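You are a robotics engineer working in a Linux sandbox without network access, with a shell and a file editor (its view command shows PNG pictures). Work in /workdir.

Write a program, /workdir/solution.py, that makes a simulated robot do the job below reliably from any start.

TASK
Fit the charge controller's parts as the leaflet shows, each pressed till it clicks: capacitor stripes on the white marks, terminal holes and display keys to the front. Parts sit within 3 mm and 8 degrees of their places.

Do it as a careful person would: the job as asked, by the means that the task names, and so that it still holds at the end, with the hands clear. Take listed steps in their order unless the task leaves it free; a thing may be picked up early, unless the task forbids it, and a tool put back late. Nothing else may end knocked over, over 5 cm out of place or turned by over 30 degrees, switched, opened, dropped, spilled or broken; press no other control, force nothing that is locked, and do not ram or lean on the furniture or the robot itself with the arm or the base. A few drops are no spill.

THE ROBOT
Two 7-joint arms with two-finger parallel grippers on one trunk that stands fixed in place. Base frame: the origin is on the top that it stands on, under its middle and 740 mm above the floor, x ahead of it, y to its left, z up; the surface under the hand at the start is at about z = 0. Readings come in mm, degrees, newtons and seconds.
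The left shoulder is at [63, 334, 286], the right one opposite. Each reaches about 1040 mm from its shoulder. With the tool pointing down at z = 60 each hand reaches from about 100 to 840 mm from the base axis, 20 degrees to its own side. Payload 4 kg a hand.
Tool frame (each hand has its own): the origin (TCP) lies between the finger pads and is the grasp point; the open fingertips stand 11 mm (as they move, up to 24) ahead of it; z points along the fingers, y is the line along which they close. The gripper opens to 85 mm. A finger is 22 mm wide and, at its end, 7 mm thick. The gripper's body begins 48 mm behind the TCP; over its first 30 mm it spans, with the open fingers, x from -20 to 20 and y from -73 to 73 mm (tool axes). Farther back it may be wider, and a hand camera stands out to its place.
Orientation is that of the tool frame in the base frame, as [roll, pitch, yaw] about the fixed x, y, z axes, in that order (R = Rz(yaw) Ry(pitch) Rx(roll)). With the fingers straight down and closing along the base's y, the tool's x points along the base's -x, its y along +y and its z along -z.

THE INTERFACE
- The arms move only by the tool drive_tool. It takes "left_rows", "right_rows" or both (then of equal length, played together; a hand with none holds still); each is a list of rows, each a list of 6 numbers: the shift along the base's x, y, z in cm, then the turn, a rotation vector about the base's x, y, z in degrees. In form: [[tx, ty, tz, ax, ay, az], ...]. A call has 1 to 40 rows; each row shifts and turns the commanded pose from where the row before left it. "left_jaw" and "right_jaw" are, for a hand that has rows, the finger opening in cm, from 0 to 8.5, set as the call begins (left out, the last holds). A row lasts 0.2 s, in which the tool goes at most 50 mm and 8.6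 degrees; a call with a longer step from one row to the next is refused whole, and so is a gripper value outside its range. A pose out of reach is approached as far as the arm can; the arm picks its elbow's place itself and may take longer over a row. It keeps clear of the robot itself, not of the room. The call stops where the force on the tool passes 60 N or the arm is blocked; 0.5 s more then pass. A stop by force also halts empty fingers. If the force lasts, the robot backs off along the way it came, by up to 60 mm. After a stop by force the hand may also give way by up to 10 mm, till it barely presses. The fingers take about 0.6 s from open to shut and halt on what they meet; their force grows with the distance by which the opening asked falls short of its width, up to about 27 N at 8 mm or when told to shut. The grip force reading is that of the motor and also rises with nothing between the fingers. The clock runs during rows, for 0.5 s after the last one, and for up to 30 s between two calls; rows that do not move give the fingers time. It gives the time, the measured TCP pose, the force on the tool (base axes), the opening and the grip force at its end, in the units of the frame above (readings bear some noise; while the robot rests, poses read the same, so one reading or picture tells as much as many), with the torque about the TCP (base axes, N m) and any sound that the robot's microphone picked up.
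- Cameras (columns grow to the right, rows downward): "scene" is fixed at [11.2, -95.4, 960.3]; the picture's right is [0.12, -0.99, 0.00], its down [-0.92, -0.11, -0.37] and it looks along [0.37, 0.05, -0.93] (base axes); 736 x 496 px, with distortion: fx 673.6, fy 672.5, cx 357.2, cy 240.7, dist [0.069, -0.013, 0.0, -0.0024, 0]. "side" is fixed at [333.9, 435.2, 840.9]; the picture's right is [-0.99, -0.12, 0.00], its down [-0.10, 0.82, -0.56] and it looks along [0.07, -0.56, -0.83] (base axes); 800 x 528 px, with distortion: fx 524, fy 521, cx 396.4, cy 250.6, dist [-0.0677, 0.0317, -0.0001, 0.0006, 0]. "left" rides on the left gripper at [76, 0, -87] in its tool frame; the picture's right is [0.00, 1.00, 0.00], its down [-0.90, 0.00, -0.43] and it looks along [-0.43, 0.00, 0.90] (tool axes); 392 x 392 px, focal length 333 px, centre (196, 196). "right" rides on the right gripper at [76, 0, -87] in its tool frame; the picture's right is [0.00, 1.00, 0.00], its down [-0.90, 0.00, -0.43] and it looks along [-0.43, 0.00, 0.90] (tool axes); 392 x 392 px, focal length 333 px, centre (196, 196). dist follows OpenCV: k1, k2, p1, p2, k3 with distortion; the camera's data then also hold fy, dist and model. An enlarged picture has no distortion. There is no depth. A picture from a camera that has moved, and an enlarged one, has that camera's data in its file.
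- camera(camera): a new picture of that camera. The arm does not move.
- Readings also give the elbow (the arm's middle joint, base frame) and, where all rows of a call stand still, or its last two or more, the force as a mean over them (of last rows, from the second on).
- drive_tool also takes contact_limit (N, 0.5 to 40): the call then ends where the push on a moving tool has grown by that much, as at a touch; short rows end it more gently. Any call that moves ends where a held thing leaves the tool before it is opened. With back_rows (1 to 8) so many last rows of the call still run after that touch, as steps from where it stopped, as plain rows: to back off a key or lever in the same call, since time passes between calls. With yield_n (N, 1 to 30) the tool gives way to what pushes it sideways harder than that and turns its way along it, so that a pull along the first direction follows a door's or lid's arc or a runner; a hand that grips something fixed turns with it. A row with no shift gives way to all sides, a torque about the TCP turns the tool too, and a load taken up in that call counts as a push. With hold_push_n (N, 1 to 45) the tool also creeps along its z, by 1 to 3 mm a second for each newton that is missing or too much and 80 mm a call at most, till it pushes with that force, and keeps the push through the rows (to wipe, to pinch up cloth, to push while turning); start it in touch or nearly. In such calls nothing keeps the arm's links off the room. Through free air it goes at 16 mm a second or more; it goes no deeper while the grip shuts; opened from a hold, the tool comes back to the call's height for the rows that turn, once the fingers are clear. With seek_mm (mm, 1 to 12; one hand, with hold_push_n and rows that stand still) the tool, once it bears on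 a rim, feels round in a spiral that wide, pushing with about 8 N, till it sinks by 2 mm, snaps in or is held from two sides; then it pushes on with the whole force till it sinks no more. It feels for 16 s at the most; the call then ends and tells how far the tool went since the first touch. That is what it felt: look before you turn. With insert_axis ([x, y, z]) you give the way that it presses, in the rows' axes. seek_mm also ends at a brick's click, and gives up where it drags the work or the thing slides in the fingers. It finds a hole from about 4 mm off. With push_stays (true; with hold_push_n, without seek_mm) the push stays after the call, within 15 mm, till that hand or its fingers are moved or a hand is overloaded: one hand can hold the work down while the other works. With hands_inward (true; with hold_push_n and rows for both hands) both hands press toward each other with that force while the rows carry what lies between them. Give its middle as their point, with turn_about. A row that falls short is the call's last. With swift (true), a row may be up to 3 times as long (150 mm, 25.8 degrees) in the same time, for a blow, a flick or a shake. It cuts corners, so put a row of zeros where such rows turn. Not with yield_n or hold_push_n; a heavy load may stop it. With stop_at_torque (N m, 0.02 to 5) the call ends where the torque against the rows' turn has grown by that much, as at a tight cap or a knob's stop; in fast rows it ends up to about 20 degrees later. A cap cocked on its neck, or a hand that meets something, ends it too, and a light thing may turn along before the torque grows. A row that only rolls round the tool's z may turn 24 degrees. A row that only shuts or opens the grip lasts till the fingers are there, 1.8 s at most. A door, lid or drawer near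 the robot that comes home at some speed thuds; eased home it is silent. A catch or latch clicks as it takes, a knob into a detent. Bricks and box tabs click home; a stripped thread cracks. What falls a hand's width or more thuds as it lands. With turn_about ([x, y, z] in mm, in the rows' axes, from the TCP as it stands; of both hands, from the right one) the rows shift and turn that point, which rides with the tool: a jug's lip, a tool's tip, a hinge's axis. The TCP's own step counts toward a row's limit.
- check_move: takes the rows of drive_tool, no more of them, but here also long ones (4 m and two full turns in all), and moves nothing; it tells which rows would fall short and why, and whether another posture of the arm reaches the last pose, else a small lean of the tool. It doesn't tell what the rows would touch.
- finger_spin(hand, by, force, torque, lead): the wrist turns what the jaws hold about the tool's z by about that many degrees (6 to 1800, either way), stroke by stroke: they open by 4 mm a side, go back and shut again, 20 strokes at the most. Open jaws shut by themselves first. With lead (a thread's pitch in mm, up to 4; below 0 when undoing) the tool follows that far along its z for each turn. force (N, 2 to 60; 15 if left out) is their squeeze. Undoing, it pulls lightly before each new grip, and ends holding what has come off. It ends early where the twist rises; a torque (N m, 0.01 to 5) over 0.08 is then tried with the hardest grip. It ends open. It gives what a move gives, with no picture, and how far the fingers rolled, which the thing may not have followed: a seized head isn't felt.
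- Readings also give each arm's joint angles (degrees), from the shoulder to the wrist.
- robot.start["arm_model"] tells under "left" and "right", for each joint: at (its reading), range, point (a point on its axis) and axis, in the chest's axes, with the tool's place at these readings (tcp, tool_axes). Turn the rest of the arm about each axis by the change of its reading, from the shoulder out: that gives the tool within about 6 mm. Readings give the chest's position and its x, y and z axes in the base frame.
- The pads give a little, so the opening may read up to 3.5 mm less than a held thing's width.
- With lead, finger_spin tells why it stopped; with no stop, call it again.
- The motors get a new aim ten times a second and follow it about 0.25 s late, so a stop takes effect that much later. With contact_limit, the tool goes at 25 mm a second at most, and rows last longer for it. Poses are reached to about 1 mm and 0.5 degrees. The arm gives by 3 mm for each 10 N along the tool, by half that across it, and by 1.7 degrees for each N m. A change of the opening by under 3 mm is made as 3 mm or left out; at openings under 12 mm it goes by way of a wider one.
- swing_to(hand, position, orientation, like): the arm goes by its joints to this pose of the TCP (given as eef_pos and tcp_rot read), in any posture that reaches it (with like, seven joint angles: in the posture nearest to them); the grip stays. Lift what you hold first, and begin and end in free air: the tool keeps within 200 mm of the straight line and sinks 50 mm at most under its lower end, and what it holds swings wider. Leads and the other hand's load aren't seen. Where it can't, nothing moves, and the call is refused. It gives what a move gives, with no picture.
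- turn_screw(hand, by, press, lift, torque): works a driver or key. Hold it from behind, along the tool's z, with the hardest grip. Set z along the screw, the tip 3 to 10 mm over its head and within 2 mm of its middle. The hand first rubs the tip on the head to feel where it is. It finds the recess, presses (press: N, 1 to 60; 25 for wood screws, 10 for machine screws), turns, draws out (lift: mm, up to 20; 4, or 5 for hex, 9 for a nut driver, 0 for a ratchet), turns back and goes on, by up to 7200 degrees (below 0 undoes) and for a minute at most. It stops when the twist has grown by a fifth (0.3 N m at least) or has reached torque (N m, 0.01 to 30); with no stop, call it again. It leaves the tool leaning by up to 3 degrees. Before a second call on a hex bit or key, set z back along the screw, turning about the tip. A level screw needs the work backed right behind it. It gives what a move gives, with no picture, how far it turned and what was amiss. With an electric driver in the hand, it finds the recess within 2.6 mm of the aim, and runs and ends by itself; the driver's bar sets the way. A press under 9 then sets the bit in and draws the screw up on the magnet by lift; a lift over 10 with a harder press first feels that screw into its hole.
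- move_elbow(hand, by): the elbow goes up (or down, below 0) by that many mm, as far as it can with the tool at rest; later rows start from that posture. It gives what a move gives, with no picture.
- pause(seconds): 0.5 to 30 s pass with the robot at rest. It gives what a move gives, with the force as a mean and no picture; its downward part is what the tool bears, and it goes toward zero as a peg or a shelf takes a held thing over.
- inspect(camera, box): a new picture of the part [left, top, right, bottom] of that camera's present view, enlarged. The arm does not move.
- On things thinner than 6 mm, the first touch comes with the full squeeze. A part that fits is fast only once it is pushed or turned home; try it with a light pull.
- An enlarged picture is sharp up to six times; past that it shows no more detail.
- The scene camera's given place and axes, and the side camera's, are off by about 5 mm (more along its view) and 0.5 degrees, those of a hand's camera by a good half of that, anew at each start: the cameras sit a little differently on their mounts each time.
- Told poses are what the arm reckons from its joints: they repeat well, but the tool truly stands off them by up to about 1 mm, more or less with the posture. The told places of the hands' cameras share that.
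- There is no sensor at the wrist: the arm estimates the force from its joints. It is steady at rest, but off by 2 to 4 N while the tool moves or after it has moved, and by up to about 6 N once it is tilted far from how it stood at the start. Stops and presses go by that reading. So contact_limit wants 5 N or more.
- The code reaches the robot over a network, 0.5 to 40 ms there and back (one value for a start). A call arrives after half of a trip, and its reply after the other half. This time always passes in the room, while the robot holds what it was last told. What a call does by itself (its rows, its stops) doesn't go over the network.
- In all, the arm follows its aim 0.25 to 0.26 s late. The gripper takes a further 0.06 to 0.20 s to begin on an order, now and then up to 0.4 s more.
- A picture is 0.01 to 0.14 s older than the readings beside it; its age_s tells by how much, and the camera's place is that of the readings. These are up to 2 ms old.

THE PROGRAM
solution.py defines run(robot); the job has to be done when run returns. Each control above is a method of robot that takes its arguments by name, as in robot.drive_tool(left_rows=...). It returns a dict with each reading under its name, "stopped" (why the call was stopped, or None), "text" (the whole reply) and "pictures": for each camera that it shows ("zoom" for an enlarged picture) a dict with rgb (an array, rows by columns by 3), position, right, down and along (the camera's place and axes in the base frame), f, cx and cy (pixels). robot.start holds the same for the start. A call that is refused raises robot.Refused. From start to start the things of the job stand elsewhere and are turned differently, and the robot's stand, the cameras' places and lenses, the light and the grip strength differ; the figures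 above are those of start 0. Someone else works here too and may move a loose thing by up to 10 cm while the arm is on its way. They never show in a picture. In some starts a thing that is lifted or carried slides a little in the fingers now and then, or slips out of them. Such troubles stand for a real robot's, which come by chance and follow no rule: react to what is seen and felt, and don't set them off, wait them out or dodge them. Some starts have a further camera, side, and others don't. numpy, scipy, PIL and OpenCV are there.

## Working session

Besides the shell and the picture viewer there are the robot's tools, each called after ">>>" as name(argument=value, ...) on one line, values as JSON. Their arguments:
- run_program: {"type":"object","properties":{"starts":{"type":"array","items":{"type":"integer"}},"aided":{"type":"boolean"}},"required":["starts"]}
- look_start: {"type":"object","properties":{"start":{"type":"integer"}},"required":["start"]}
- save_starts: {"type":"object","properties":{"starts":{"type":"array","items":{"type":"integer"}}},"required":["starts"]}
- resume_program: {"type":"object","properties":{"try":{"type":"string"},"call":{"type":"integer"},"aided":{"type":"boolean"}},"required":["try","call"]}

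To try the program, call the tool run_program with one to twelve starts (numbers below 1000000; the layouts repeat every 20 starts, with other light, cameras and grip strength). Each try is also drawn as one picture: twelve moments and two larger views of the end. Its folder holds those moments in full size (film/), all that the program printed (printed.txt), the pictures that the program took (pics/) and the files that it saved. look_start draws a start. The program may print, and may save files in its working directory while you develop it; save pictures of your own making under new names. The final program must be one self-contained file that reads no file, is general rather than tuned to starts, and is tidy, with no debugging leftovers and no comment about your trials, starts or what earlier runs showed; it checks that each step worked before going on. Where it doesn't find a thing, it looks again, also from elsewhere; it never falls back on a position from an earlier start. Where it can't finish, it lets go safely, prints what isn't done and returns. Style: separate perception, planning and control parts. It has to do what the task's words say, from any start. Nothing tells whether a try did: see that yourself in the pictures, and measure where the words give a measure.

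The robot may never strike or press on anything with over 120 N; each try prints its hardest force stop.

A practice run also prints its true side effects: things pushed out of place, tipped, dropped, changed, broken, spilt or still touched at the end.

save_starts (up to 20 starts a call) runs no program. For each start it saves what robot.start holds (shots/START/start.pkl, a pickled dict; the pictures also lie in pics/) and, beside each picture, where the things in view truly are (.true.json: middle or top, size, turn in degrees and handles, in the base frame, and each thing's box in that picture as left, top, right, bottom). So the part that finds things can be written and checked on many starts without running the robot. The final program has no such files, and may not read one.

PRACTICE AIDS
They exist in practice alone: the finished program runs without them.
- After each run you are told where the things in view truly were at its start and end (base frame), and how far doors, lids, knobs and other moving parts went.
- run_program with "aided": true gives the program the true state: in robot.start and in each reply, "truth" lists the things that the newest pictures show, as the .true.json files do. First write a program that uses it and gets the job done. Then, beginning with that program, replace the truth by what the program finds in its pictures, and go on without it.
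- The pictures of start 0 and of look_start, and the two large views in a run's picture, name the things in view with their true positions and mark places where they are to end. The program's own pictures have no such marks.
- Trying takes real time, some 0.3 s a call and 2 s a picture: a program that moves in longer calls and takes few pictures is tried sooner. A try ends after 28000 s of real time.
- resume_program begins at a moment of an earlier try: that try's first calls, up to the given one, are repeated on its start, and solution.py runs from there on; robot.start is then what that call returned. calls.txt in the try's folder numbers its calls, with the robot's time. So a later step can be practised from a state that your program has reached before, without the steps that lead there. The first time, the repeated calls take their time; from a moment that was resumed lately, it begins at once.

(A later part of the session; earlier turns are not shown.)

```bash
cd /workdir && grep -v "^   #\|^REFUSED\|^CUR\|^held\|^close\|^fixture" runs/020_start71/log.txt | cut -c1-130 | sed -n 43,75p; grep -h "^cal" runs/0{17,19,20}_*/log.txt | awk '{print}' | sed -e 's/  */ /g' | paste - - | cut -c1-200
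```

```text
rim 6.64
hand [ 0.    0.01 -0.01 -0.    0.   -0.  ] 0.75
touch [2.07 0.55 7.58 0.2  0.19 0.12]
rim 7.51
rim 7.43
hand [-0.    0.01  0.07 -0.   -0.   -0.  ] 0.82
touch [-1.82 -0.43  7.05 -0.32 -0.11 -0.08]
rim 6.98
rim 6.91
TROUBLE it does not go in
laid 0.04
sighting [175.39 -41.08   9.72]
loose [172.37 -39.7    2.62] 91.51 59.60 0.86 1.00 0.94 0.70 0.02
plan None right 0.00 1.48 19.00 31.02 [148.18 -46.2    2.51]
above [ 1.37  0.25 -0.15  0.    0.32  0.01] 0.78
at [ 0.05  1.97 -0.64  0.    0.14  0.  ] 0.74
laid -1.56
sighting [150.75 -44.73   9.97]
loose [153.07 -43.28   2.73] 90.19 -61.08 0.76 1.00 0.93 0.68 0.02
plan None right 0.00 0.20 19.00 31.01 [148.33 -45.84   2.5 ]
above [ 0.08  0.24  2.   -0.   -0.46 -0.  ] 0.78
at [-0.03  1.93 -0.66  0.    0.07  0.  ] 0.73
laid -2.76
sighting [150.24 -45.5   10.06]
loose [152.72 -43.2    2.84] 89.91 118.02 0.84 1.00 0.93 0.69 0.02
plan board right 60.00 29.91 19.00 31.02 [293.75 -64.74  40.01]
above [-0.03 -0.22  1.48  0.    0.69  0.  ] 0.78
at [ 0.07 -3.44 -1.47  0.    0.09  0.  ] 0.65
hand [ 0.01  0.   -0.47 -0.    0.01  0.  ] 0.58
touch [-0.36  0.66  5.8   0.19 -0.13  0.05]
rim 5.83
rim 5.51
hand [ 0.01 -0.    0.26  0.    0.01  0.  ] 0.49
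cal left [-0.84 2.27 -0.6 0. 0.23 -0.05] [335.59 -56.93 30.2 ] -89.90 0.94	cal right [-0.72 -2.18 1.24 0. 0.03 -0.26] [336.47 -57.37 29.9 ] -89.64 0.94
cal left [-0.68 4.73 -2.96 0.05 -0.1 0.04] [337.32 -57.21 30.08] -89.90 0.93	cal right [-1.86 -1.58 0.34 -0.12 -0.08 -0.17] [338.16 -57.84 28.85] -89.96 0.89
cal left [-2.66 1. 0.74 -0.2 -0.22 -0.09] [336.06 -58.21 29.73] -89.98 0.94	cal right [ 3.23 -1.46 -1.25 -0.03 -0.26 0.03] [337.12 -58.88 29.81] -90.03 0.94
cal left [-1.69 -1.32 8.03 0.02 0.03 0.19] [335.83 -59.15 30.06] -89.90 0.93	cal right [-0.35 0.29 1.52 0.02 0.2 0.08] [335.66 -57.96 29.42] -90.04 0.93
cal left [ 0.36 2.02 2.37 0.13 0.1 -0.11] [337.98 -58.6 29.86] -89.82 0.92	cal right [-1.03 0.09 1.75 0.01 -0.14 -0.2 ] [337.54 -59.28 29.16] -90.03 0.89
cal left [-0.68 -0.62 -5.87 -0.16 -0.21 -0.13] [335.94 -59.17 29.61] -89.65 0.91	cal right [-0.52 -1.13 0.84 -0.13 -0.2 -0.08] [335.16 -57.26 29.49] -89.68 0.92
cal left [ 1.46 -0.84 7.66 0.01 -0.01 -0.18] [338.01 -61.11 29.77] -89.95 0.90	cal right [-1.21 -1.67 -1.37 0.25 -0.06 -0.05] [336.56 -59.63 29.21] -90.11 0.91
cal left [-2.05 1.5 0.96 0.13 0.23 0.19] [336.38 -59.93 29.59] -90.18 0.93	cal right [-2. -1.04 8.68 0.01 -0.06 -0.15] [335.84 -58.95 29.35] -90.02 0.91
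cal left [ 1.35 2.37 2.82 -0.1 0.27 0.06] [337.34 -57.04 29.84] -89.96 0.91	cal right [-2.42 0.86 -3.86 0.17 -0.24 -0.03] [338.24 -57.77 28.56] -90.07 0.93
cal left [-1. -1.37 1.4 -0.12 0.09 -0.21] [338.24 -57.67 29.89] -89.95 0.91	cal right [-0.7 0.96 5.63 0.05 -0.04 0.14] [338.25 -58.28 29.37] -89.98 0.94
cal left [-1.64 -1.15 1.71 -0.09 -0.12 -0.06] [336.22 -57.28 29.82] -89.99 0.92	cal right [-0.48 1.69 1.13 0.03 0.26 -0.15] [337.49 -57.35 29.18] -89.79 0.93
cal left [ 0.21 1.07 -3.29 0.13 0.06 -0.29] [337.72 -58.29 29.7 ] -89.95 0.95	cal right [-1.71 1.03 -3.25 -0. -0.08 -0.09] [336.62 -58.83 29.35] -89.72 0.91
cal left [ 0.77 0.22 -8.46 0.06 0.01 -0.26] [335.8 -58.75 29.7 ] -89.81 0.93	cal right [-2.6 1.36 -5.85 0.24 -0.09 0.04] [336.34 -58.21 28.54] -89.81 0.92
cal left [-0.78 1.08 -1.01 0.2 -0.09 0.05] [336.69 -58.94 29.96] -89.97 0.93	cal right [ 1.35 -1.11 -7.82 -0.13 0.04 0.04] [336.09 -58.18 28.87] -90.05 0.89
cal left [-3.24 -1.16 -2.32 0.11 0.18 -0.18] [339.09 -58.17 29.89] -89.92 0.91	cal right [-0.8 3.42 1.39 -0.01 0.34 -0.08] [338.41 -58.93 28.81] -90.09 0.93
cal left [-0.25 1.62 -2.16 0.02 -0.07 -0. ] [336.01 -59.24 29.65] -89.94 0.92	cal right [ 0.42 -1.02 -1.98 0.17 0.05 0.04] [336.22 -57.75 29.38] -89.96 0.94
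cal left [ 0.81 0.44 -0.44 0.27 0.19 -0.03] [335.47 -58.08 29.39] -89.75 0.93	cal right [-3.01 0.71 0.04 -0.14 -0. -0.01] [336.13 -57.88 29.58] -89.88 0.94
cal left [ 0.69 0.29 -1.38 -0.16 0.11 -0.03] [337.64 -57.21 29.82] -89.52 0.92	cal right [ 1.49 0.14 1.02 -0.07 0.07 -0.15] [337.41 -57.93 29.31] -90.02 0.90
cal left [-0.03 4.35 -5.81 -0.1 -0.06 -0.1 ] [335.6 -58.37 29.91] -89.97 0.95	cal right [-0.8 1.12 4.74 0.07 0.2 0.16] [336.84 -57.14 29.23] -90.03 0.93
cal left [-3.36 -1.61 -4.14 -0.42 0.17 0. ] [335.97 -57.83 30.01] -89.85 0.92	cal right [ 0.34 -2.52 4.31 0.54 -0.07 0.06] [337.5 -57.11 27.65] -90.05 0.94
cal left [-0.57 1.7 -5.25 -0.02 0.08 0.08] [338.13 -58.97 30.26] -89.94 0.95	cal right [-1.22 0.99 4.95 -0.21 0.09 -0.11] [337.25 -59.25 29.32] -89.99 0.92
cal left [-1.81 -0.42 -4.38 0.23 -0.01 0.05] [336.93 -57.47 30.32] -89.95 0.95	cal right [-0.44 -0.44 -0.78 0.21 0.03 -0.1 ] [337.95 -58.13 29.31] -89.98 0.92
cal left [-2.43 2.25 -3.7 -0.32 0.01 0.08] [337.48 -58.46 29.7 ] -89.94 0.93	cal right [ 0.36 -1.54 -3.53 0.08 -0.17 -0.25] [337.52 -59.37 29.19] -89.90 0.94
cal left [-1.67 0.29 3.24 0. 0.01 -0.22] [335.84 -58.22 29.87] -90.03 0.94	cal right [-0.16 2.47 -1.1 -0.33 -0.05 0.03] [336.24 -57.87 29.53] -89.73 0.93
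cal left [-2.06 1.66 -2.72 -0.04 0.25 0.05] [335.97 -57.3 29.89] -89.96 0.94	cal right [ 1.18 -0.26 4.66 0.23 -0.14 -0.2 ] [337.29 -57.09 28.9 ] -89.90 0.94
cal left [ 1.49 0.66 4.79 0.05 -0.22 -0.26] [338.23 -56.83 29.62] -90.02 0.90	cal right [ 1.17 -4.91 -0.67 0.06 0.16 0.04] [338.05 -58.92 29.06] -90.03 0.91
```

```bash
cd /workdir && wc -l src/*.py && cat src/00_head.py src/10_geometry.py src/20_models.py
```

```text
    17 src/00_head.py
   264 src/10_geometry.py
   202 src/20_models.py
    58 src/30_perception.py
   140 src/31_edges.py
    64 src/32_search.py
    23 src/33_calib.py
    43 src/33_ground.py
   174 src/33_loose.py
   176 src/34_bench.py
    78 src/40_plan.py
    97 src/41_kin.py
   335 src/42_grasp.py
   147 src/50_arm.py
   307 src/60_job.py
  2125 total
"""Fits the parts of a charge controller onto its board, in the leaflet's order.

The file has five parts: geometry, the models of the things, perception,
planning and control. Lengths are in mm, angles in degrees, forces in N.
A pose is a 4 x 4 matrix that maps a thing's own frame into the base frame.
"""
from contextlib import suppress
from dataclasses import dataclass, replace
from functools import cached_property, lru_cache
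from itertools import chain, product

import cv2
import numpy as np
from scipy.ndimage import gaussian_filter1d, uniform_filter1d
from scipy.optimize import least_squares
from scipy.spatial.transform import Rotation


# ==========================================================================
# Geometry
# ==========================================================================

UP = np.array([0.0, 0.0, 1.0])


def shift(x=0.0, y=0.0, z=0.0):
    pose = np.eye(4)
    pose[:3, 3] = x, y, z
    return pose


def turn(x=0.0, y=0.0, z=0.0):
    """The pose that turns by the rotation vector (x, y, z)."""
    pose = np.eye(4)
    pose[:3, :3] = cv2.Rodrigues(np.radians([x, y, z], dtype=float))[0]
    return pose


def nudge(step):
    """The pose for six numbers: a shift and a rotation vector."""
    return shift(*step[:3]) @ turn(*step[3:])


def inverse(pose):
    back = np.eye(4)
    back[:3, :3] = pose[:3, :3].T
    back[:3, 3] = -pose[:3, :3].T @ pose[:3, 3]
    return back


def carry(pose, points):
    return np.asarray(points, float) @ pose[:3, :3].T + pose[:3, 3]


def rotation_vector(matrix):
    return Rotation.from_matrix(matrix[:3, :3]).as_rotvec(degrees=True)


def offset(start, end):
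    """The six numbers that nudge `start` into `end`, in the axes of `start`."""
    between = inverse(start) @ end
    return np.r_[between[:3, 3], rotation_vector(between)]


def dot(a, b):
    return np.einsum("...i,...i->...", a, b)


def length(vectors):
    return np.sqrt(dot(vectors, vectors))


def unit(vectors):
    return vectors / np.maximum(length(vectors), 1e-9)[..., None]


def heading(pose):
    """The direction of the pose's x axis, seen from above."""
    return float(np.degrees(np.arctan2(pose[1, 0], pose[0, 0])))


def lean(pose):
    """The angle between the pose's z axis and the vertical."""
    return float(np.degrees(np.arccos(np.clip(pose[2, 2], -1, 1))))


def wrapped(angle, period=360.0):
    return (angle + period / 2) % period - period / 2


def lattice(xs, ys, zs, spacing):
    axes = [np.linspace(low, high, int((high - low) / spacing) + 2) for low, high in (xs, ys, zs)]
    return np.array(np.meshgrid(*axes)).reshape(3, -1).T


@dataclass
class Solid:
    """A box, or a cylinder round its z axis. A very thin one is a print; a stroke is a print's outline alone."""
    pose: np.ndarray
    half: np.ndarray
    colour: tuple
    round: bool = False
    bevel: float = 0.0
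    weight: float = 1.0
    stroke: bool = False

    def corners(self):
        """Points whose hull is the solid."""
        angles = np.radians(np.arange(0, 360, 22.5) if self.round else (45, 135, 225, 315))
        rim = np.c_[np.cos(angles), np.sin(angles)] * (1.0 if self.round else 2 ** 0.5)
        return carry(self.pose, [self.half * (x, y, z) for x, y in rim for z in (-1, 1)])


PRINT = 0.02


def box(middle, size, colour, bevel=0.0, weight=1.0, turned=(0, 0, 0)):
    return Solid(shift(*middle) @ turn(*turned), np.array(size) / 2, colour, False, bevel, weight)


def block(x, y, bottom, top, width, depth, colour, bevel=0.0, weight=1.0):
    return box((x, y, (bottom + top) / 2), (width, depth, top - bottom), colour, bevel, weight)


def post(x, y, bottom, top, diameter, colour, bevel=0.0, weight=1.0):
    half = np.array([diameter, diameter, top - bottom]) / 2
    return Solid(shift(x, y, (bottom + top) / 2), half, colour, True, bevel, weight)


def patch(x, y, z, width, depth, colour, weight=1.0):
    return block(x, y, z, z + PRINT, width, depth, colour, 0.0, weight)


def spot(x, y, z, diameter, colour, weight=1.0):
    return post(x, y, z, z + PRINT, diameter, colour, 0.0, weight)


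def stroke(solid):
    solid.stroke = True
    return solid


def beneath(solid):
    return replace(solid, pose=turn(x=180) @ solid.pose)


def edge_samples(solid, spacing):
    """Points on a solid's edges: rows of point, tangent and the two faces' normals."""
    core = np.maximum(solid.half - solid.bevel, 0.0)
    flat = solid.half[2] < PRINT
    ends = (1,) if flat else (1, -1)
    axes, rows = np.eye(3), []

    def along(half):
        count = max(int(round(2 * half / spacing)), 1)
        return ((np.arange(count) + 0.5) / count * 2 - 1)[:, None] * max(half - 0.3, 0.0)

    if solid.round:
        count = int(max(2 * np.pi * solid.half[0] / spacing, min(6 * solid.half[0], 12)))
        angle = (np.arange(count) + 0.5) * 2 * np.pi / count
        radial = np.c_[np.cos(angle), np.sin(angle), np.zeros(count)]
        for end in ends:
            rows.append((radial * core[0] + end * core[2] * UP, np.cross(UP, radial), end * UP, radial))
        if solid.half[2] > 1:
            for sense in (1, -1):
                rows.append((along(core[2]) * UP, sense * UP, np.zeros(3), np.zeros(3)))
    else:
        for run, first, second in ((0, 2, 1), (1, 2, 0), (2, 0, 1)):
            if run == 2 and solid.half[2] < 1:
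                continue
            for one in (ends if first == 2 else (1, -1)):
                for other in (1, -1):
                    corner = one * core[first] * axes[first] + other * core[second] * axes[second]
                    rows.append((corner + along(core[run]) * axes[run], axes[run],
                                 one * axes[first], other * axes[second]))
    samples = np.concatenate([np.stack(np.broadcast_arrays(*row), axis=1) for row in rows])
    samples = samples @ solid.pose[:3, :3].T
    samples[:, 0] += solid.pose[:3, 3]
    return samples


class Shape:
    """A rigid thing made of solids."""

    def __init__(self, solids, spacing=1.0):
        self.solids = solids
        self.poses = np.array([s.pose for s in solids])
        self.halves = np.array([s.half for s in solids])
        self.rounds = np.array([s.round for s in solids])
        self.bevels = np.array([s.bevel for s in solids])
        self.strokes = np.array([s.stroke for s in solids])
        self.colours = np.array([s.colour for s in solids], float)
        self.hulls = [s.corners() for s in solids if s.half[2] > PRINT]
        self.corners = np.concatenate(self.hulls)
        self.centre = np.average(self.poses[:, :3, 3], axis=0, weights=self.halves.prod(axis=1))
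        edged = [i for i, s in enumerate(solids) if s.weight > 0]
        samples = [edge_samples(solids[i], spacing) for i in edged]
        self.edges = np.concatenate(samples + [np.zeros((0, 4, 3))])
        self.owners = np.repeat(edged, [len(s) for s in samples]).astype(int)
        self.weights = np.array([s.weight for s in solids])[self.owners]

    def outline(self, eye):
        """The edges that face an eye, all in the shape's frame.

        Gives points, tangents, the samples' numbers, and which of them lie
        between two faces in view.
        """
        point, tangent, first, second = np.moveaxis(self.edges, 1, 0)
        sight = unit(eye - point)
        across = unit(np.cross(tangent, sight))
        flank = ~first.any(axis=1)
        faces = (dot(first, sight) > 0.02).astype(int) + (dot(second, sight) > 0.02)
        flat = self.halves[self.owners, 2] < PRINT
        bevel = self.bevels[self.owners]
        outward = np.where(flat[:, None], second, first + second)
        away = across * np.where(flank | (dot(across, outward) > 0), 1, -1)[:, None]
        reach = np.where(flank, self.halves[self.owners, 0], bevel)
        bulge = np.where((faces == 2)[:, None], unit(first + second), away)
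        seen = np.where(flat, dot(first, sight) > 0.15, flank | (faces > 0))
        index = np.flatnonzero(seen)
        crease = (faces == 2) & ~flat
        return (point + bulge * reach[:, None])[index], tangent[index], index, crease[index]


class Scene:
    """Shapes at their poses, to cast rays at."""

    def __init__(self, placed):
        filled = ~np.concatenate([shape.strokes for shape, _ in placed])
        self.poses = np.concatenate([pose @ shape.poses for shape, pose in placed])[filled]
        self.halves, self.rounds, self.bevels, self.colours = (
            np.concatenate([getattr(shape, name) for shape, _ in placed])[filled]
            for name in ("halves", "rounds", "bevels", "colours"))
        self.things = np.repeat(np.arange(len(placed)), [len(shape.solids) for shape, _ in placed])[filled]

    def cast(self, eyes, rays, shrink=0.0):
        """For each ray: the distance to the first hit, the solid's number (or -1), the normal."""
        eyes = np.broadcast_to(eyes, rays.shape)
        middles = self.poses[:, :3, 3]
        ahead = rays @ middles.T - dot(eyes, rays)[:, None]
        apart = dot(middles, middles) - 2 * eyes @ middles.T + dot(eyes, eyes)[:, None]
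        ray, solid = np.nonzero(apart - ahead ** 2 < dot(self.halves, self.halves) + 0.01)
        axes = self.poses[solid, :3, :3]
        origin = np.einsum("nij,ni->nj", axes, eyes[ray] - middles[solid])
        way = np.einsum("nij,ni->nj", axes, rays[ray])
        way[np.abs(way) < 1e-9] = 1e-9
        half = np.maximum(self.halves[solid] - shrink * self.bevels[solid, None], PRINT / 2)
        slack = half / np.abs(way)
        enter, leave = -origin / way - slack, -origin / way + slack
        curved = self.rounds[solid]
        a, b = dot(way[curved, :2], way[curved, :2]), dot(origin[curved, :2], way[curved, :2])
        room = b ** 2 - a * (dot(origin[curved, :2], origin[curved, :2]) - half[curved, 0] ** 2)
        width = np.where(room > 0, np.sqrt(np.abs(room)), -1.0) / a
        enter[curved, :2], leave[curved, :2] = (-b / a - width)[:, None], (-b / a + width)[:, None]
        depth = enter.max(axis=1)
        hits = np.flatnonzero((depth < leave.min(axis=1)) & (depth > 0))
        hits = hits[np.argsort(-depth[hits])]
        face = enter[hits].argmax(axis=1)
        normal = -np.sign(way[hits]) * np.eye(3)[face]
        side = curved[hits] & (face < 2)
        normal[side] = unit((origin[hits] + depth[hits, None] * way[hits])[side] * (1, 1, 0))
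        distance, number, normals = np.full(len(rays), np.inf), np.full(len(rays), -1), np.zeros(rays.shape)
        distance[ray[hits]], number[ray[hits]] = depth[hits], solid[hits]
        normals[ray[hits]] = np.einsum("nij,nj->ni", axes[hits], normal)
        return distance, number, normals

    def buries(self, shape, pose):
        """Whether the body of a shape at that pose would lie largely within these, or under the table."""
        body = shape.corners[shape.corners[:, 2] > -0.1]
        points = carry(pose, lattice(*zip(*(0.6 * end + 0.4 * shape.centre for end in (body.min(0), body.max(0)))), 4))
        local = np.einsum("sij,psi->psj", self.poses[:, :3, :3], points[:, None] - self.poses[:, :3, 3])
        inside = (np.abs(local) < self.halves).all(axis=2) & ~(self.rounds & (length(local[..., :2]) > self.halves[:, 0]))
        return (inside.any(axis=1) | (points[:, 2] < 0)).mean() > 0.3

    def paint(self, eyes, rays):
        """The colour that each ray meets, roughly shaded, and the shape's number (or -1)."""
        _, number, normal = self.cast(eyes, rays, shrink=0.25)
        colour = self.colours[number] * (0.62 + 0.38 * normal[:, 2:])
        colour[number < 0] = TABLE
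        return colour, np.where(number < 0, -1, self.things[number])


# ==========================================================================
# Models. The board's and the trays' frames have x to the right, y to the
# back and z up, with the origin in the top face. A part's frame has the same
# axes when it is fitted, with the origin under the middle of its body.
# ==========================================================================

TABLE, FOAM, STEEL = (32, 78, 75), (160, 160, 157), (150, 155, 150)
LACQUER, WHITE, GOLD, BLACK = (48, 120, 80), (200, 202, 198), (175, 155, 80), (38, 38, 37)
RED, YELLOW, ORANGE = (180, 48, 42), (198, 166, 30), (202, 112, 42)
GREEN, GREY, BLUE, NAVY = (76, 152, 76), (124, 129, 129), (54, 92, 155), (45, 54, 98)
COPPER, SCREEN, SHADE = (170, 116, 42), (142, 161, 106), (85, 88, 88)

BOARD_HEIGHT = 30.0
TRAY_HEIGHT = 12.0


def board_solids():
    solids = [block(-1, 0, -4, -PRINT, 196, 120, LACQUER, weight=0.3)]
    for side in (1, -1):
        solids += [block(-1 + side * 97.5, 0, -30, 11, 7, 127, STEEL, 0.5, 0.0),
                   block(-1 + side * 107, 0, -30, -27, 40, 127, STEEL, 0.5, 0.0)]
    for x, y, width, depth in ((27, 40, 25.8, 19.8), (69, 40, 25.8, 19.8), (-71, 0, 30.7, 14.7),
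                               (-29, 0, 30.7, 14.7), (13, 0, 27.7, 15.8), (65, 0, 45.7, 29.8)):
        solids.append(stroke(patch(x, y, 0, width, depth, WHITE)))
    solids.append(stroke(spot(60, -42, 0, 15.9, WHITE)))
    for x in (-77, -46, -15):
        solids.append(stroke(spot(x, 40, 0, 19.5, WHITE)))
        for angle in range(-45, 46, 15):
            middle = carry(shift(x, 40, 0.06) @ turn(z=angle), (-7.3, 0, 0))
            solids.append(box(middle, (10.6, 3.6, PRINT), WHITE, weight=0.0, turned=(0, 0, angle)))
    holes = [(x + d, 40) for x in (-77, -46, -15) for d in (-5, 5)]
    holes += [(x + d, 0) for x in (-71, -29) for d in (-11, 5, 11)]
    holes += [(5, 0), (21, 0), (56.2, -42), (63.8, -42)]
    for x, y in holes:
        solids += [stroke(spot(x, y, 0.09, 4.25, GOLD)), spot(x, y, 0.09, 5.2, GOLD, 0.0), spot(x, y, 0.12, 3.15, BLACK, 0.0)]
    for x, colour in ((-79, GREEN), (-52, GREY), (-25, BLUE)):
        solids += [block(x, -42, 0, 10, 23, 13, colour, 0.5, 0.3),
                   patch(x, -42, 10, 17.2, 6.8, tuple(0.45 * np.array(colour)), 0.0)]
    for x, colour in ((7, RED), (35, YELLOW)):
        solids += [patch(x, -42, 0, 25.8, 20, colour), block(x, -42, 0, 10, 23, 9, BLACK, 0.5, 0.3)]
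    solids.append(block(65, 0, 0, 8, 24, 5.8, BLACK, 0.4, 0.3))
    solids += [post(65 + x, y, 0, 8, 4, WHITE, 0.0, 0.3) for x in (-18, 18) for y in (-10.5, 10.5)]
    solids += [block(84, -42, 0, 7, 12, 12, STEEL, 0.3, 0.3), post(84, -42, 7, 19.5, 6, STEEL, 0.7, 0.0)]
    for x in (27, 69):
        solids += [block(x, 40, 0, 10, 10, 4.5, BLACK, 0.3, 0.3), block(x, 40, 10, 16, 10, 2.5, STEEL, 0.5, 0.0)]
    return solids


def pins(places, length=4.0):
    return [post(x, 0, -length, 0, 1.8, STEEL, 0.4, 0.8) for x in places]


def fuse_solids(colour):
    blades = [block(x, 0, -6, 0, 5, 1.2, STEEL, 0.3, 0.3) for x in (-4.6, 4.6)]
    return [block(0, 0, 0, 13, 19, 5, colour, 0.5), patch(0, 0, 13, 6, 3.5, tuple(0.6 * np.array(colour)), 0.0)] + blades


def terminal_solids(colour):
    solids = [block(0, 0, 0, 13.6, 20, 13, colour, 0.6), block(0, 0, -7, 0, 16.6, 6.2, colour, 0.5, 0.3)]
    for x in (-5, 5):
        solids += [post(x, 1.2, 13.6, 14.0, 4.8, STEEL, 0.0, 0.3),
                   box((x, -6.5, 6), (6, 6, PRINT), BLACK, turned=(90, 0, 0))]
    return solids


def relay_solids():
    return [block(0, 0, 0, 22, 29, 12.7, ORANGE, 0.6), patch(-10.5, 0, 22, 5, 9, BLACK)] + pins((-11, 5, 11))


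def capacitor_solids():
    solids = [post(0, 0, 0, 30, 18, NAVY, 1.0), spot(0, 0, 30, 13.8, WHITE)]
    for angle in (-24, 0, 24):
        middle = carry(turn(z=angle), (-7.75, 0, 15.1))
        solids.append(box(middle, (2.6, 3.7, 29.9), WHITE, 0.2, 1.0, (0, 0, angle)))
    return solids + pins((-5, 5))


def buzzer_solids():
    return [post(0, 0, 0, 10, 14, BLACK, 0.5), spot(0, 0, 10, 3, GOLD, 2.0)] + pins((-3.8, 3.8))


def knob_solids():
    return [post(0, 0, 0, 14.6, 16.6, STEEL, 0.8, 0.3), spot(0, 0, 15, 14.8, STEEL), beneath(spot(0, 0, 0, 7.5, SHADE))]


def heat_sink_solids():
    fins = [block(3.8 * i, 0, 0, 26, 1.3, 18, BLACK) for i in range(-3, 4)]
    return fins + [block(0, 0, 0, 26, 16, 9, BLACK), block(0, 0, 0, 26, 23, 2, BLACK), beneath(patch(0, 0, 0, 10.8, 5.3, (2, 2, 2)))]


def choke_solids():
    solids = [block(0, 0, 0, 3, 26, 14, BLACK, 0.4)]
    for angle in range(0, 360, 20):
        ring = shift(z=16) @ turn(y=angle) @ shift(x=8.7)
        solids.append(Solid(ring, np.array([4.4, 4.4, 2.3]), COPPER, True, 0.0, 0.15))
    return solids + pins((-8, 8))


def display_solids():
    solids = [block(0, 0, 0, 1.6, 44, 28, BLUE), block(0, 3.5, 1.6, 9, 40, 19, BLACK, 0.4),
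              patch(0, 3.5, 9, 36.4, 15.4, SCREEN), block(0, 0, -6, 0, 18, 1.5, BLACK, 0.0, 0.0)]
    return solids + [post(x, -10, 1.6, 5.5, 4.5, WHITE) for x in (-12, 0, 12)]


BOARD = Shape(board_solids(), spacing=1.5)


@dataclass(eq=False)
class Kind:
    """A kind of part.

    size: of its body, where fingers can grip it. lead: how far it travels into
    its seat. tips: the fingertips' height over the body's underside when it
    stands. period: the smallest turn after which it fits again. stiff: its seat
    grips it all the way in.
    """
    name: str
    shape: Shape
    size: tuple
    lead: float
    tips: float
    period: float
    stiff: bool = False

    @property
    def round(self):
        return self.shape.solids[0].round

    @property
    def feet(self):
        """The length and the width of what stands out under its body."""
        corners = self.shape.corners[self.shape.corners[:, 2] < -1]
        return np.ptp(corners[:, :2], axis=0) if len(corners) else np.zeros(2)

    def middle(self, pose):
        return carry(pose, (0, 0, self.size[2] / 2))


RED_FUSE = Kind("red fuse", Shape(fuse_solids(RED), 0.7), (19, 5, 13), 6, 2.5, 180, stiff=True)
YELLOW_FUSE = Kind("yellow fuse", Shape(fuse_solids(YELLOW), 0.7), (19, 5, 13), 6, 2.5, 180, stiff=True)
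BUZZER = Kind("buzzer", Shape(buzzer_solids(), 0.7), (14, 14, 10), 4, 2, 180)
DISPLAY = Kind("display module", Shape(display_solids()), (40, 19, 9), 6, 3.5, 360, stiff=True)
GREEN_BLOCK = Kind("green terminal block", Shape(terminal_solids(GREEN)), (20, 13, 14), 7, 3, 360)
GREY_BLOCK = Kind("grey terminal block", Shape(terminal_solids(GREY)), (20, 13, 14), 7, 3, 360)
BLUE_BLOCK = Kind("blue terminal block", Shape(terminal_solids(BLUE)), (20, 13, 14), 7, 3, 360)
KNOB = Kind("menu knob", Shape(knob_solids(), 0.7), (17, 17, 15), 9, 3, 180)
RELAY = Kind("relay", Shape(relay_solids()), (29, 12.7, 22), 4, 5, 360)
CHOKE = Kind("ring choke", Shape(choke_solids()), (26, 9, 29), 4, 6, 180)
HEAT_SINK = Kind("heat sink", Shape(heat_sink_solids(), 1.5), (24, 18, 26), 16, 11, 180)
CAPACITOR = Kind("capacitor", Shape(capacitor_solids()), (18, 18, 30), 4, 10, 360)

# The leaflet's steps in their order: each part with its seat on the board.
LEAFLET = (
    (RED_FUSE, (6.8, -42, 10)), (YELLOW_FUSE, (35.7, -42, 10)),
    (BUZZER, (60, -42, 0)),
    (DISPLAY, (64.7, 0, 8)),
    (GREEN_BLOCK, (-79, -42, 10)), (GREY_BLOCK, (-52, -42, 10)), (BLUE_BLOCK, (-25, -42, 10)),
    (KNOB, (84, -42, 10.4)),
    (RELAY, (-71, 0, 0)), (RELAY, (-29, 0, 0)),
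    (CHOKE, (13, 0, 0)),
    (HEAT_SINK, (27, 40, 0)), (HEAT_SINK, (69, 40, 0)),
    (CAPACITOR, (-77, 40, 0)), (CAPACITOR, (-46, 40, 0)), (CAPACITOR, (-15, 40, 0)),
)

# The kit's two trays: each part with its slot and the way it is packed.
PACKING = (
    ((CAPACITOR, -50, 55, 0), (CAPACITOR, 0, 55, 180),
     (RELAY, -50, 0, 0), (GREY_BLOCK, 0, 0, 0), (RELAY, 50, 0, 180),
     (BLUE_BLOCK, -50, -55, 0), (YELLOW_FUSE, 0, -55, 0), (GREEN_BLOCK, 50, -55, 180)),
    ((CAPACITOR, -50, 55, 0), (HEAT_SINK, 0, 55, 0), (HEAT_SINK, 50, 55, 0),
     (CHOKE, -50, 0, 0), (DISPLAY, 50, 0, 0),
     (BUZZER, -50, -55, 0), (RED_FUSE, 0, -55, 0), (KNOB, 50, -55, 0)),
)


def tray_shape(packing):
    """A foam tray with a slot for each part's pins."""
    solids = [block(0, 0, -TRAY_HEIGHT, 0, 152, 156, FOAM, 0.3, 0.4)]
    solids += [patch(x, y, 0, *kind.feet * (1, 1.1) + (1.2, 0.6), BLACK) for kind, x, y, _ in packing if kind.feet.any()]
    return Shape(solids, spacing=1.5)


CAMERA_MOUNT = shift(76, 0, -87) @ turn(y=-25.45) @ turn(z=90)


def fingertip(opening):
    """How far the fingertips stand ahead of the TCP."""
    link = 57.15
    return 24.3 - link + np.sqrt(link ** 2 - (opening / 2 - 5.7) ** 2)


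def gripper_shape(opening):
    """The fingers in the tool's frame."""
    tip, solids = fingertip(opening), []
    for side in (1, -1):
        solids += [block(0, side * (opening / 2 + 0.6), tip - 37.5, tip - 3, 22, 1.6, BLACK, weight=0.0),
                   block(0, side * (opening / 2 + 4.2), tip - 37.5, tip - 3, 22, 5.6, (100, 102, 102), weight=0.0),
                   block(0, side * (opening / 2 + 10.5), tip - 37.5, tip - 6, 18, 7, BLACK, weight=0.0),
                   block(0, side * (opening / 2 + 21), -70, tip - 34, 39, 39, BLACK, weight=0.0)]
    return Shape(solids)
```

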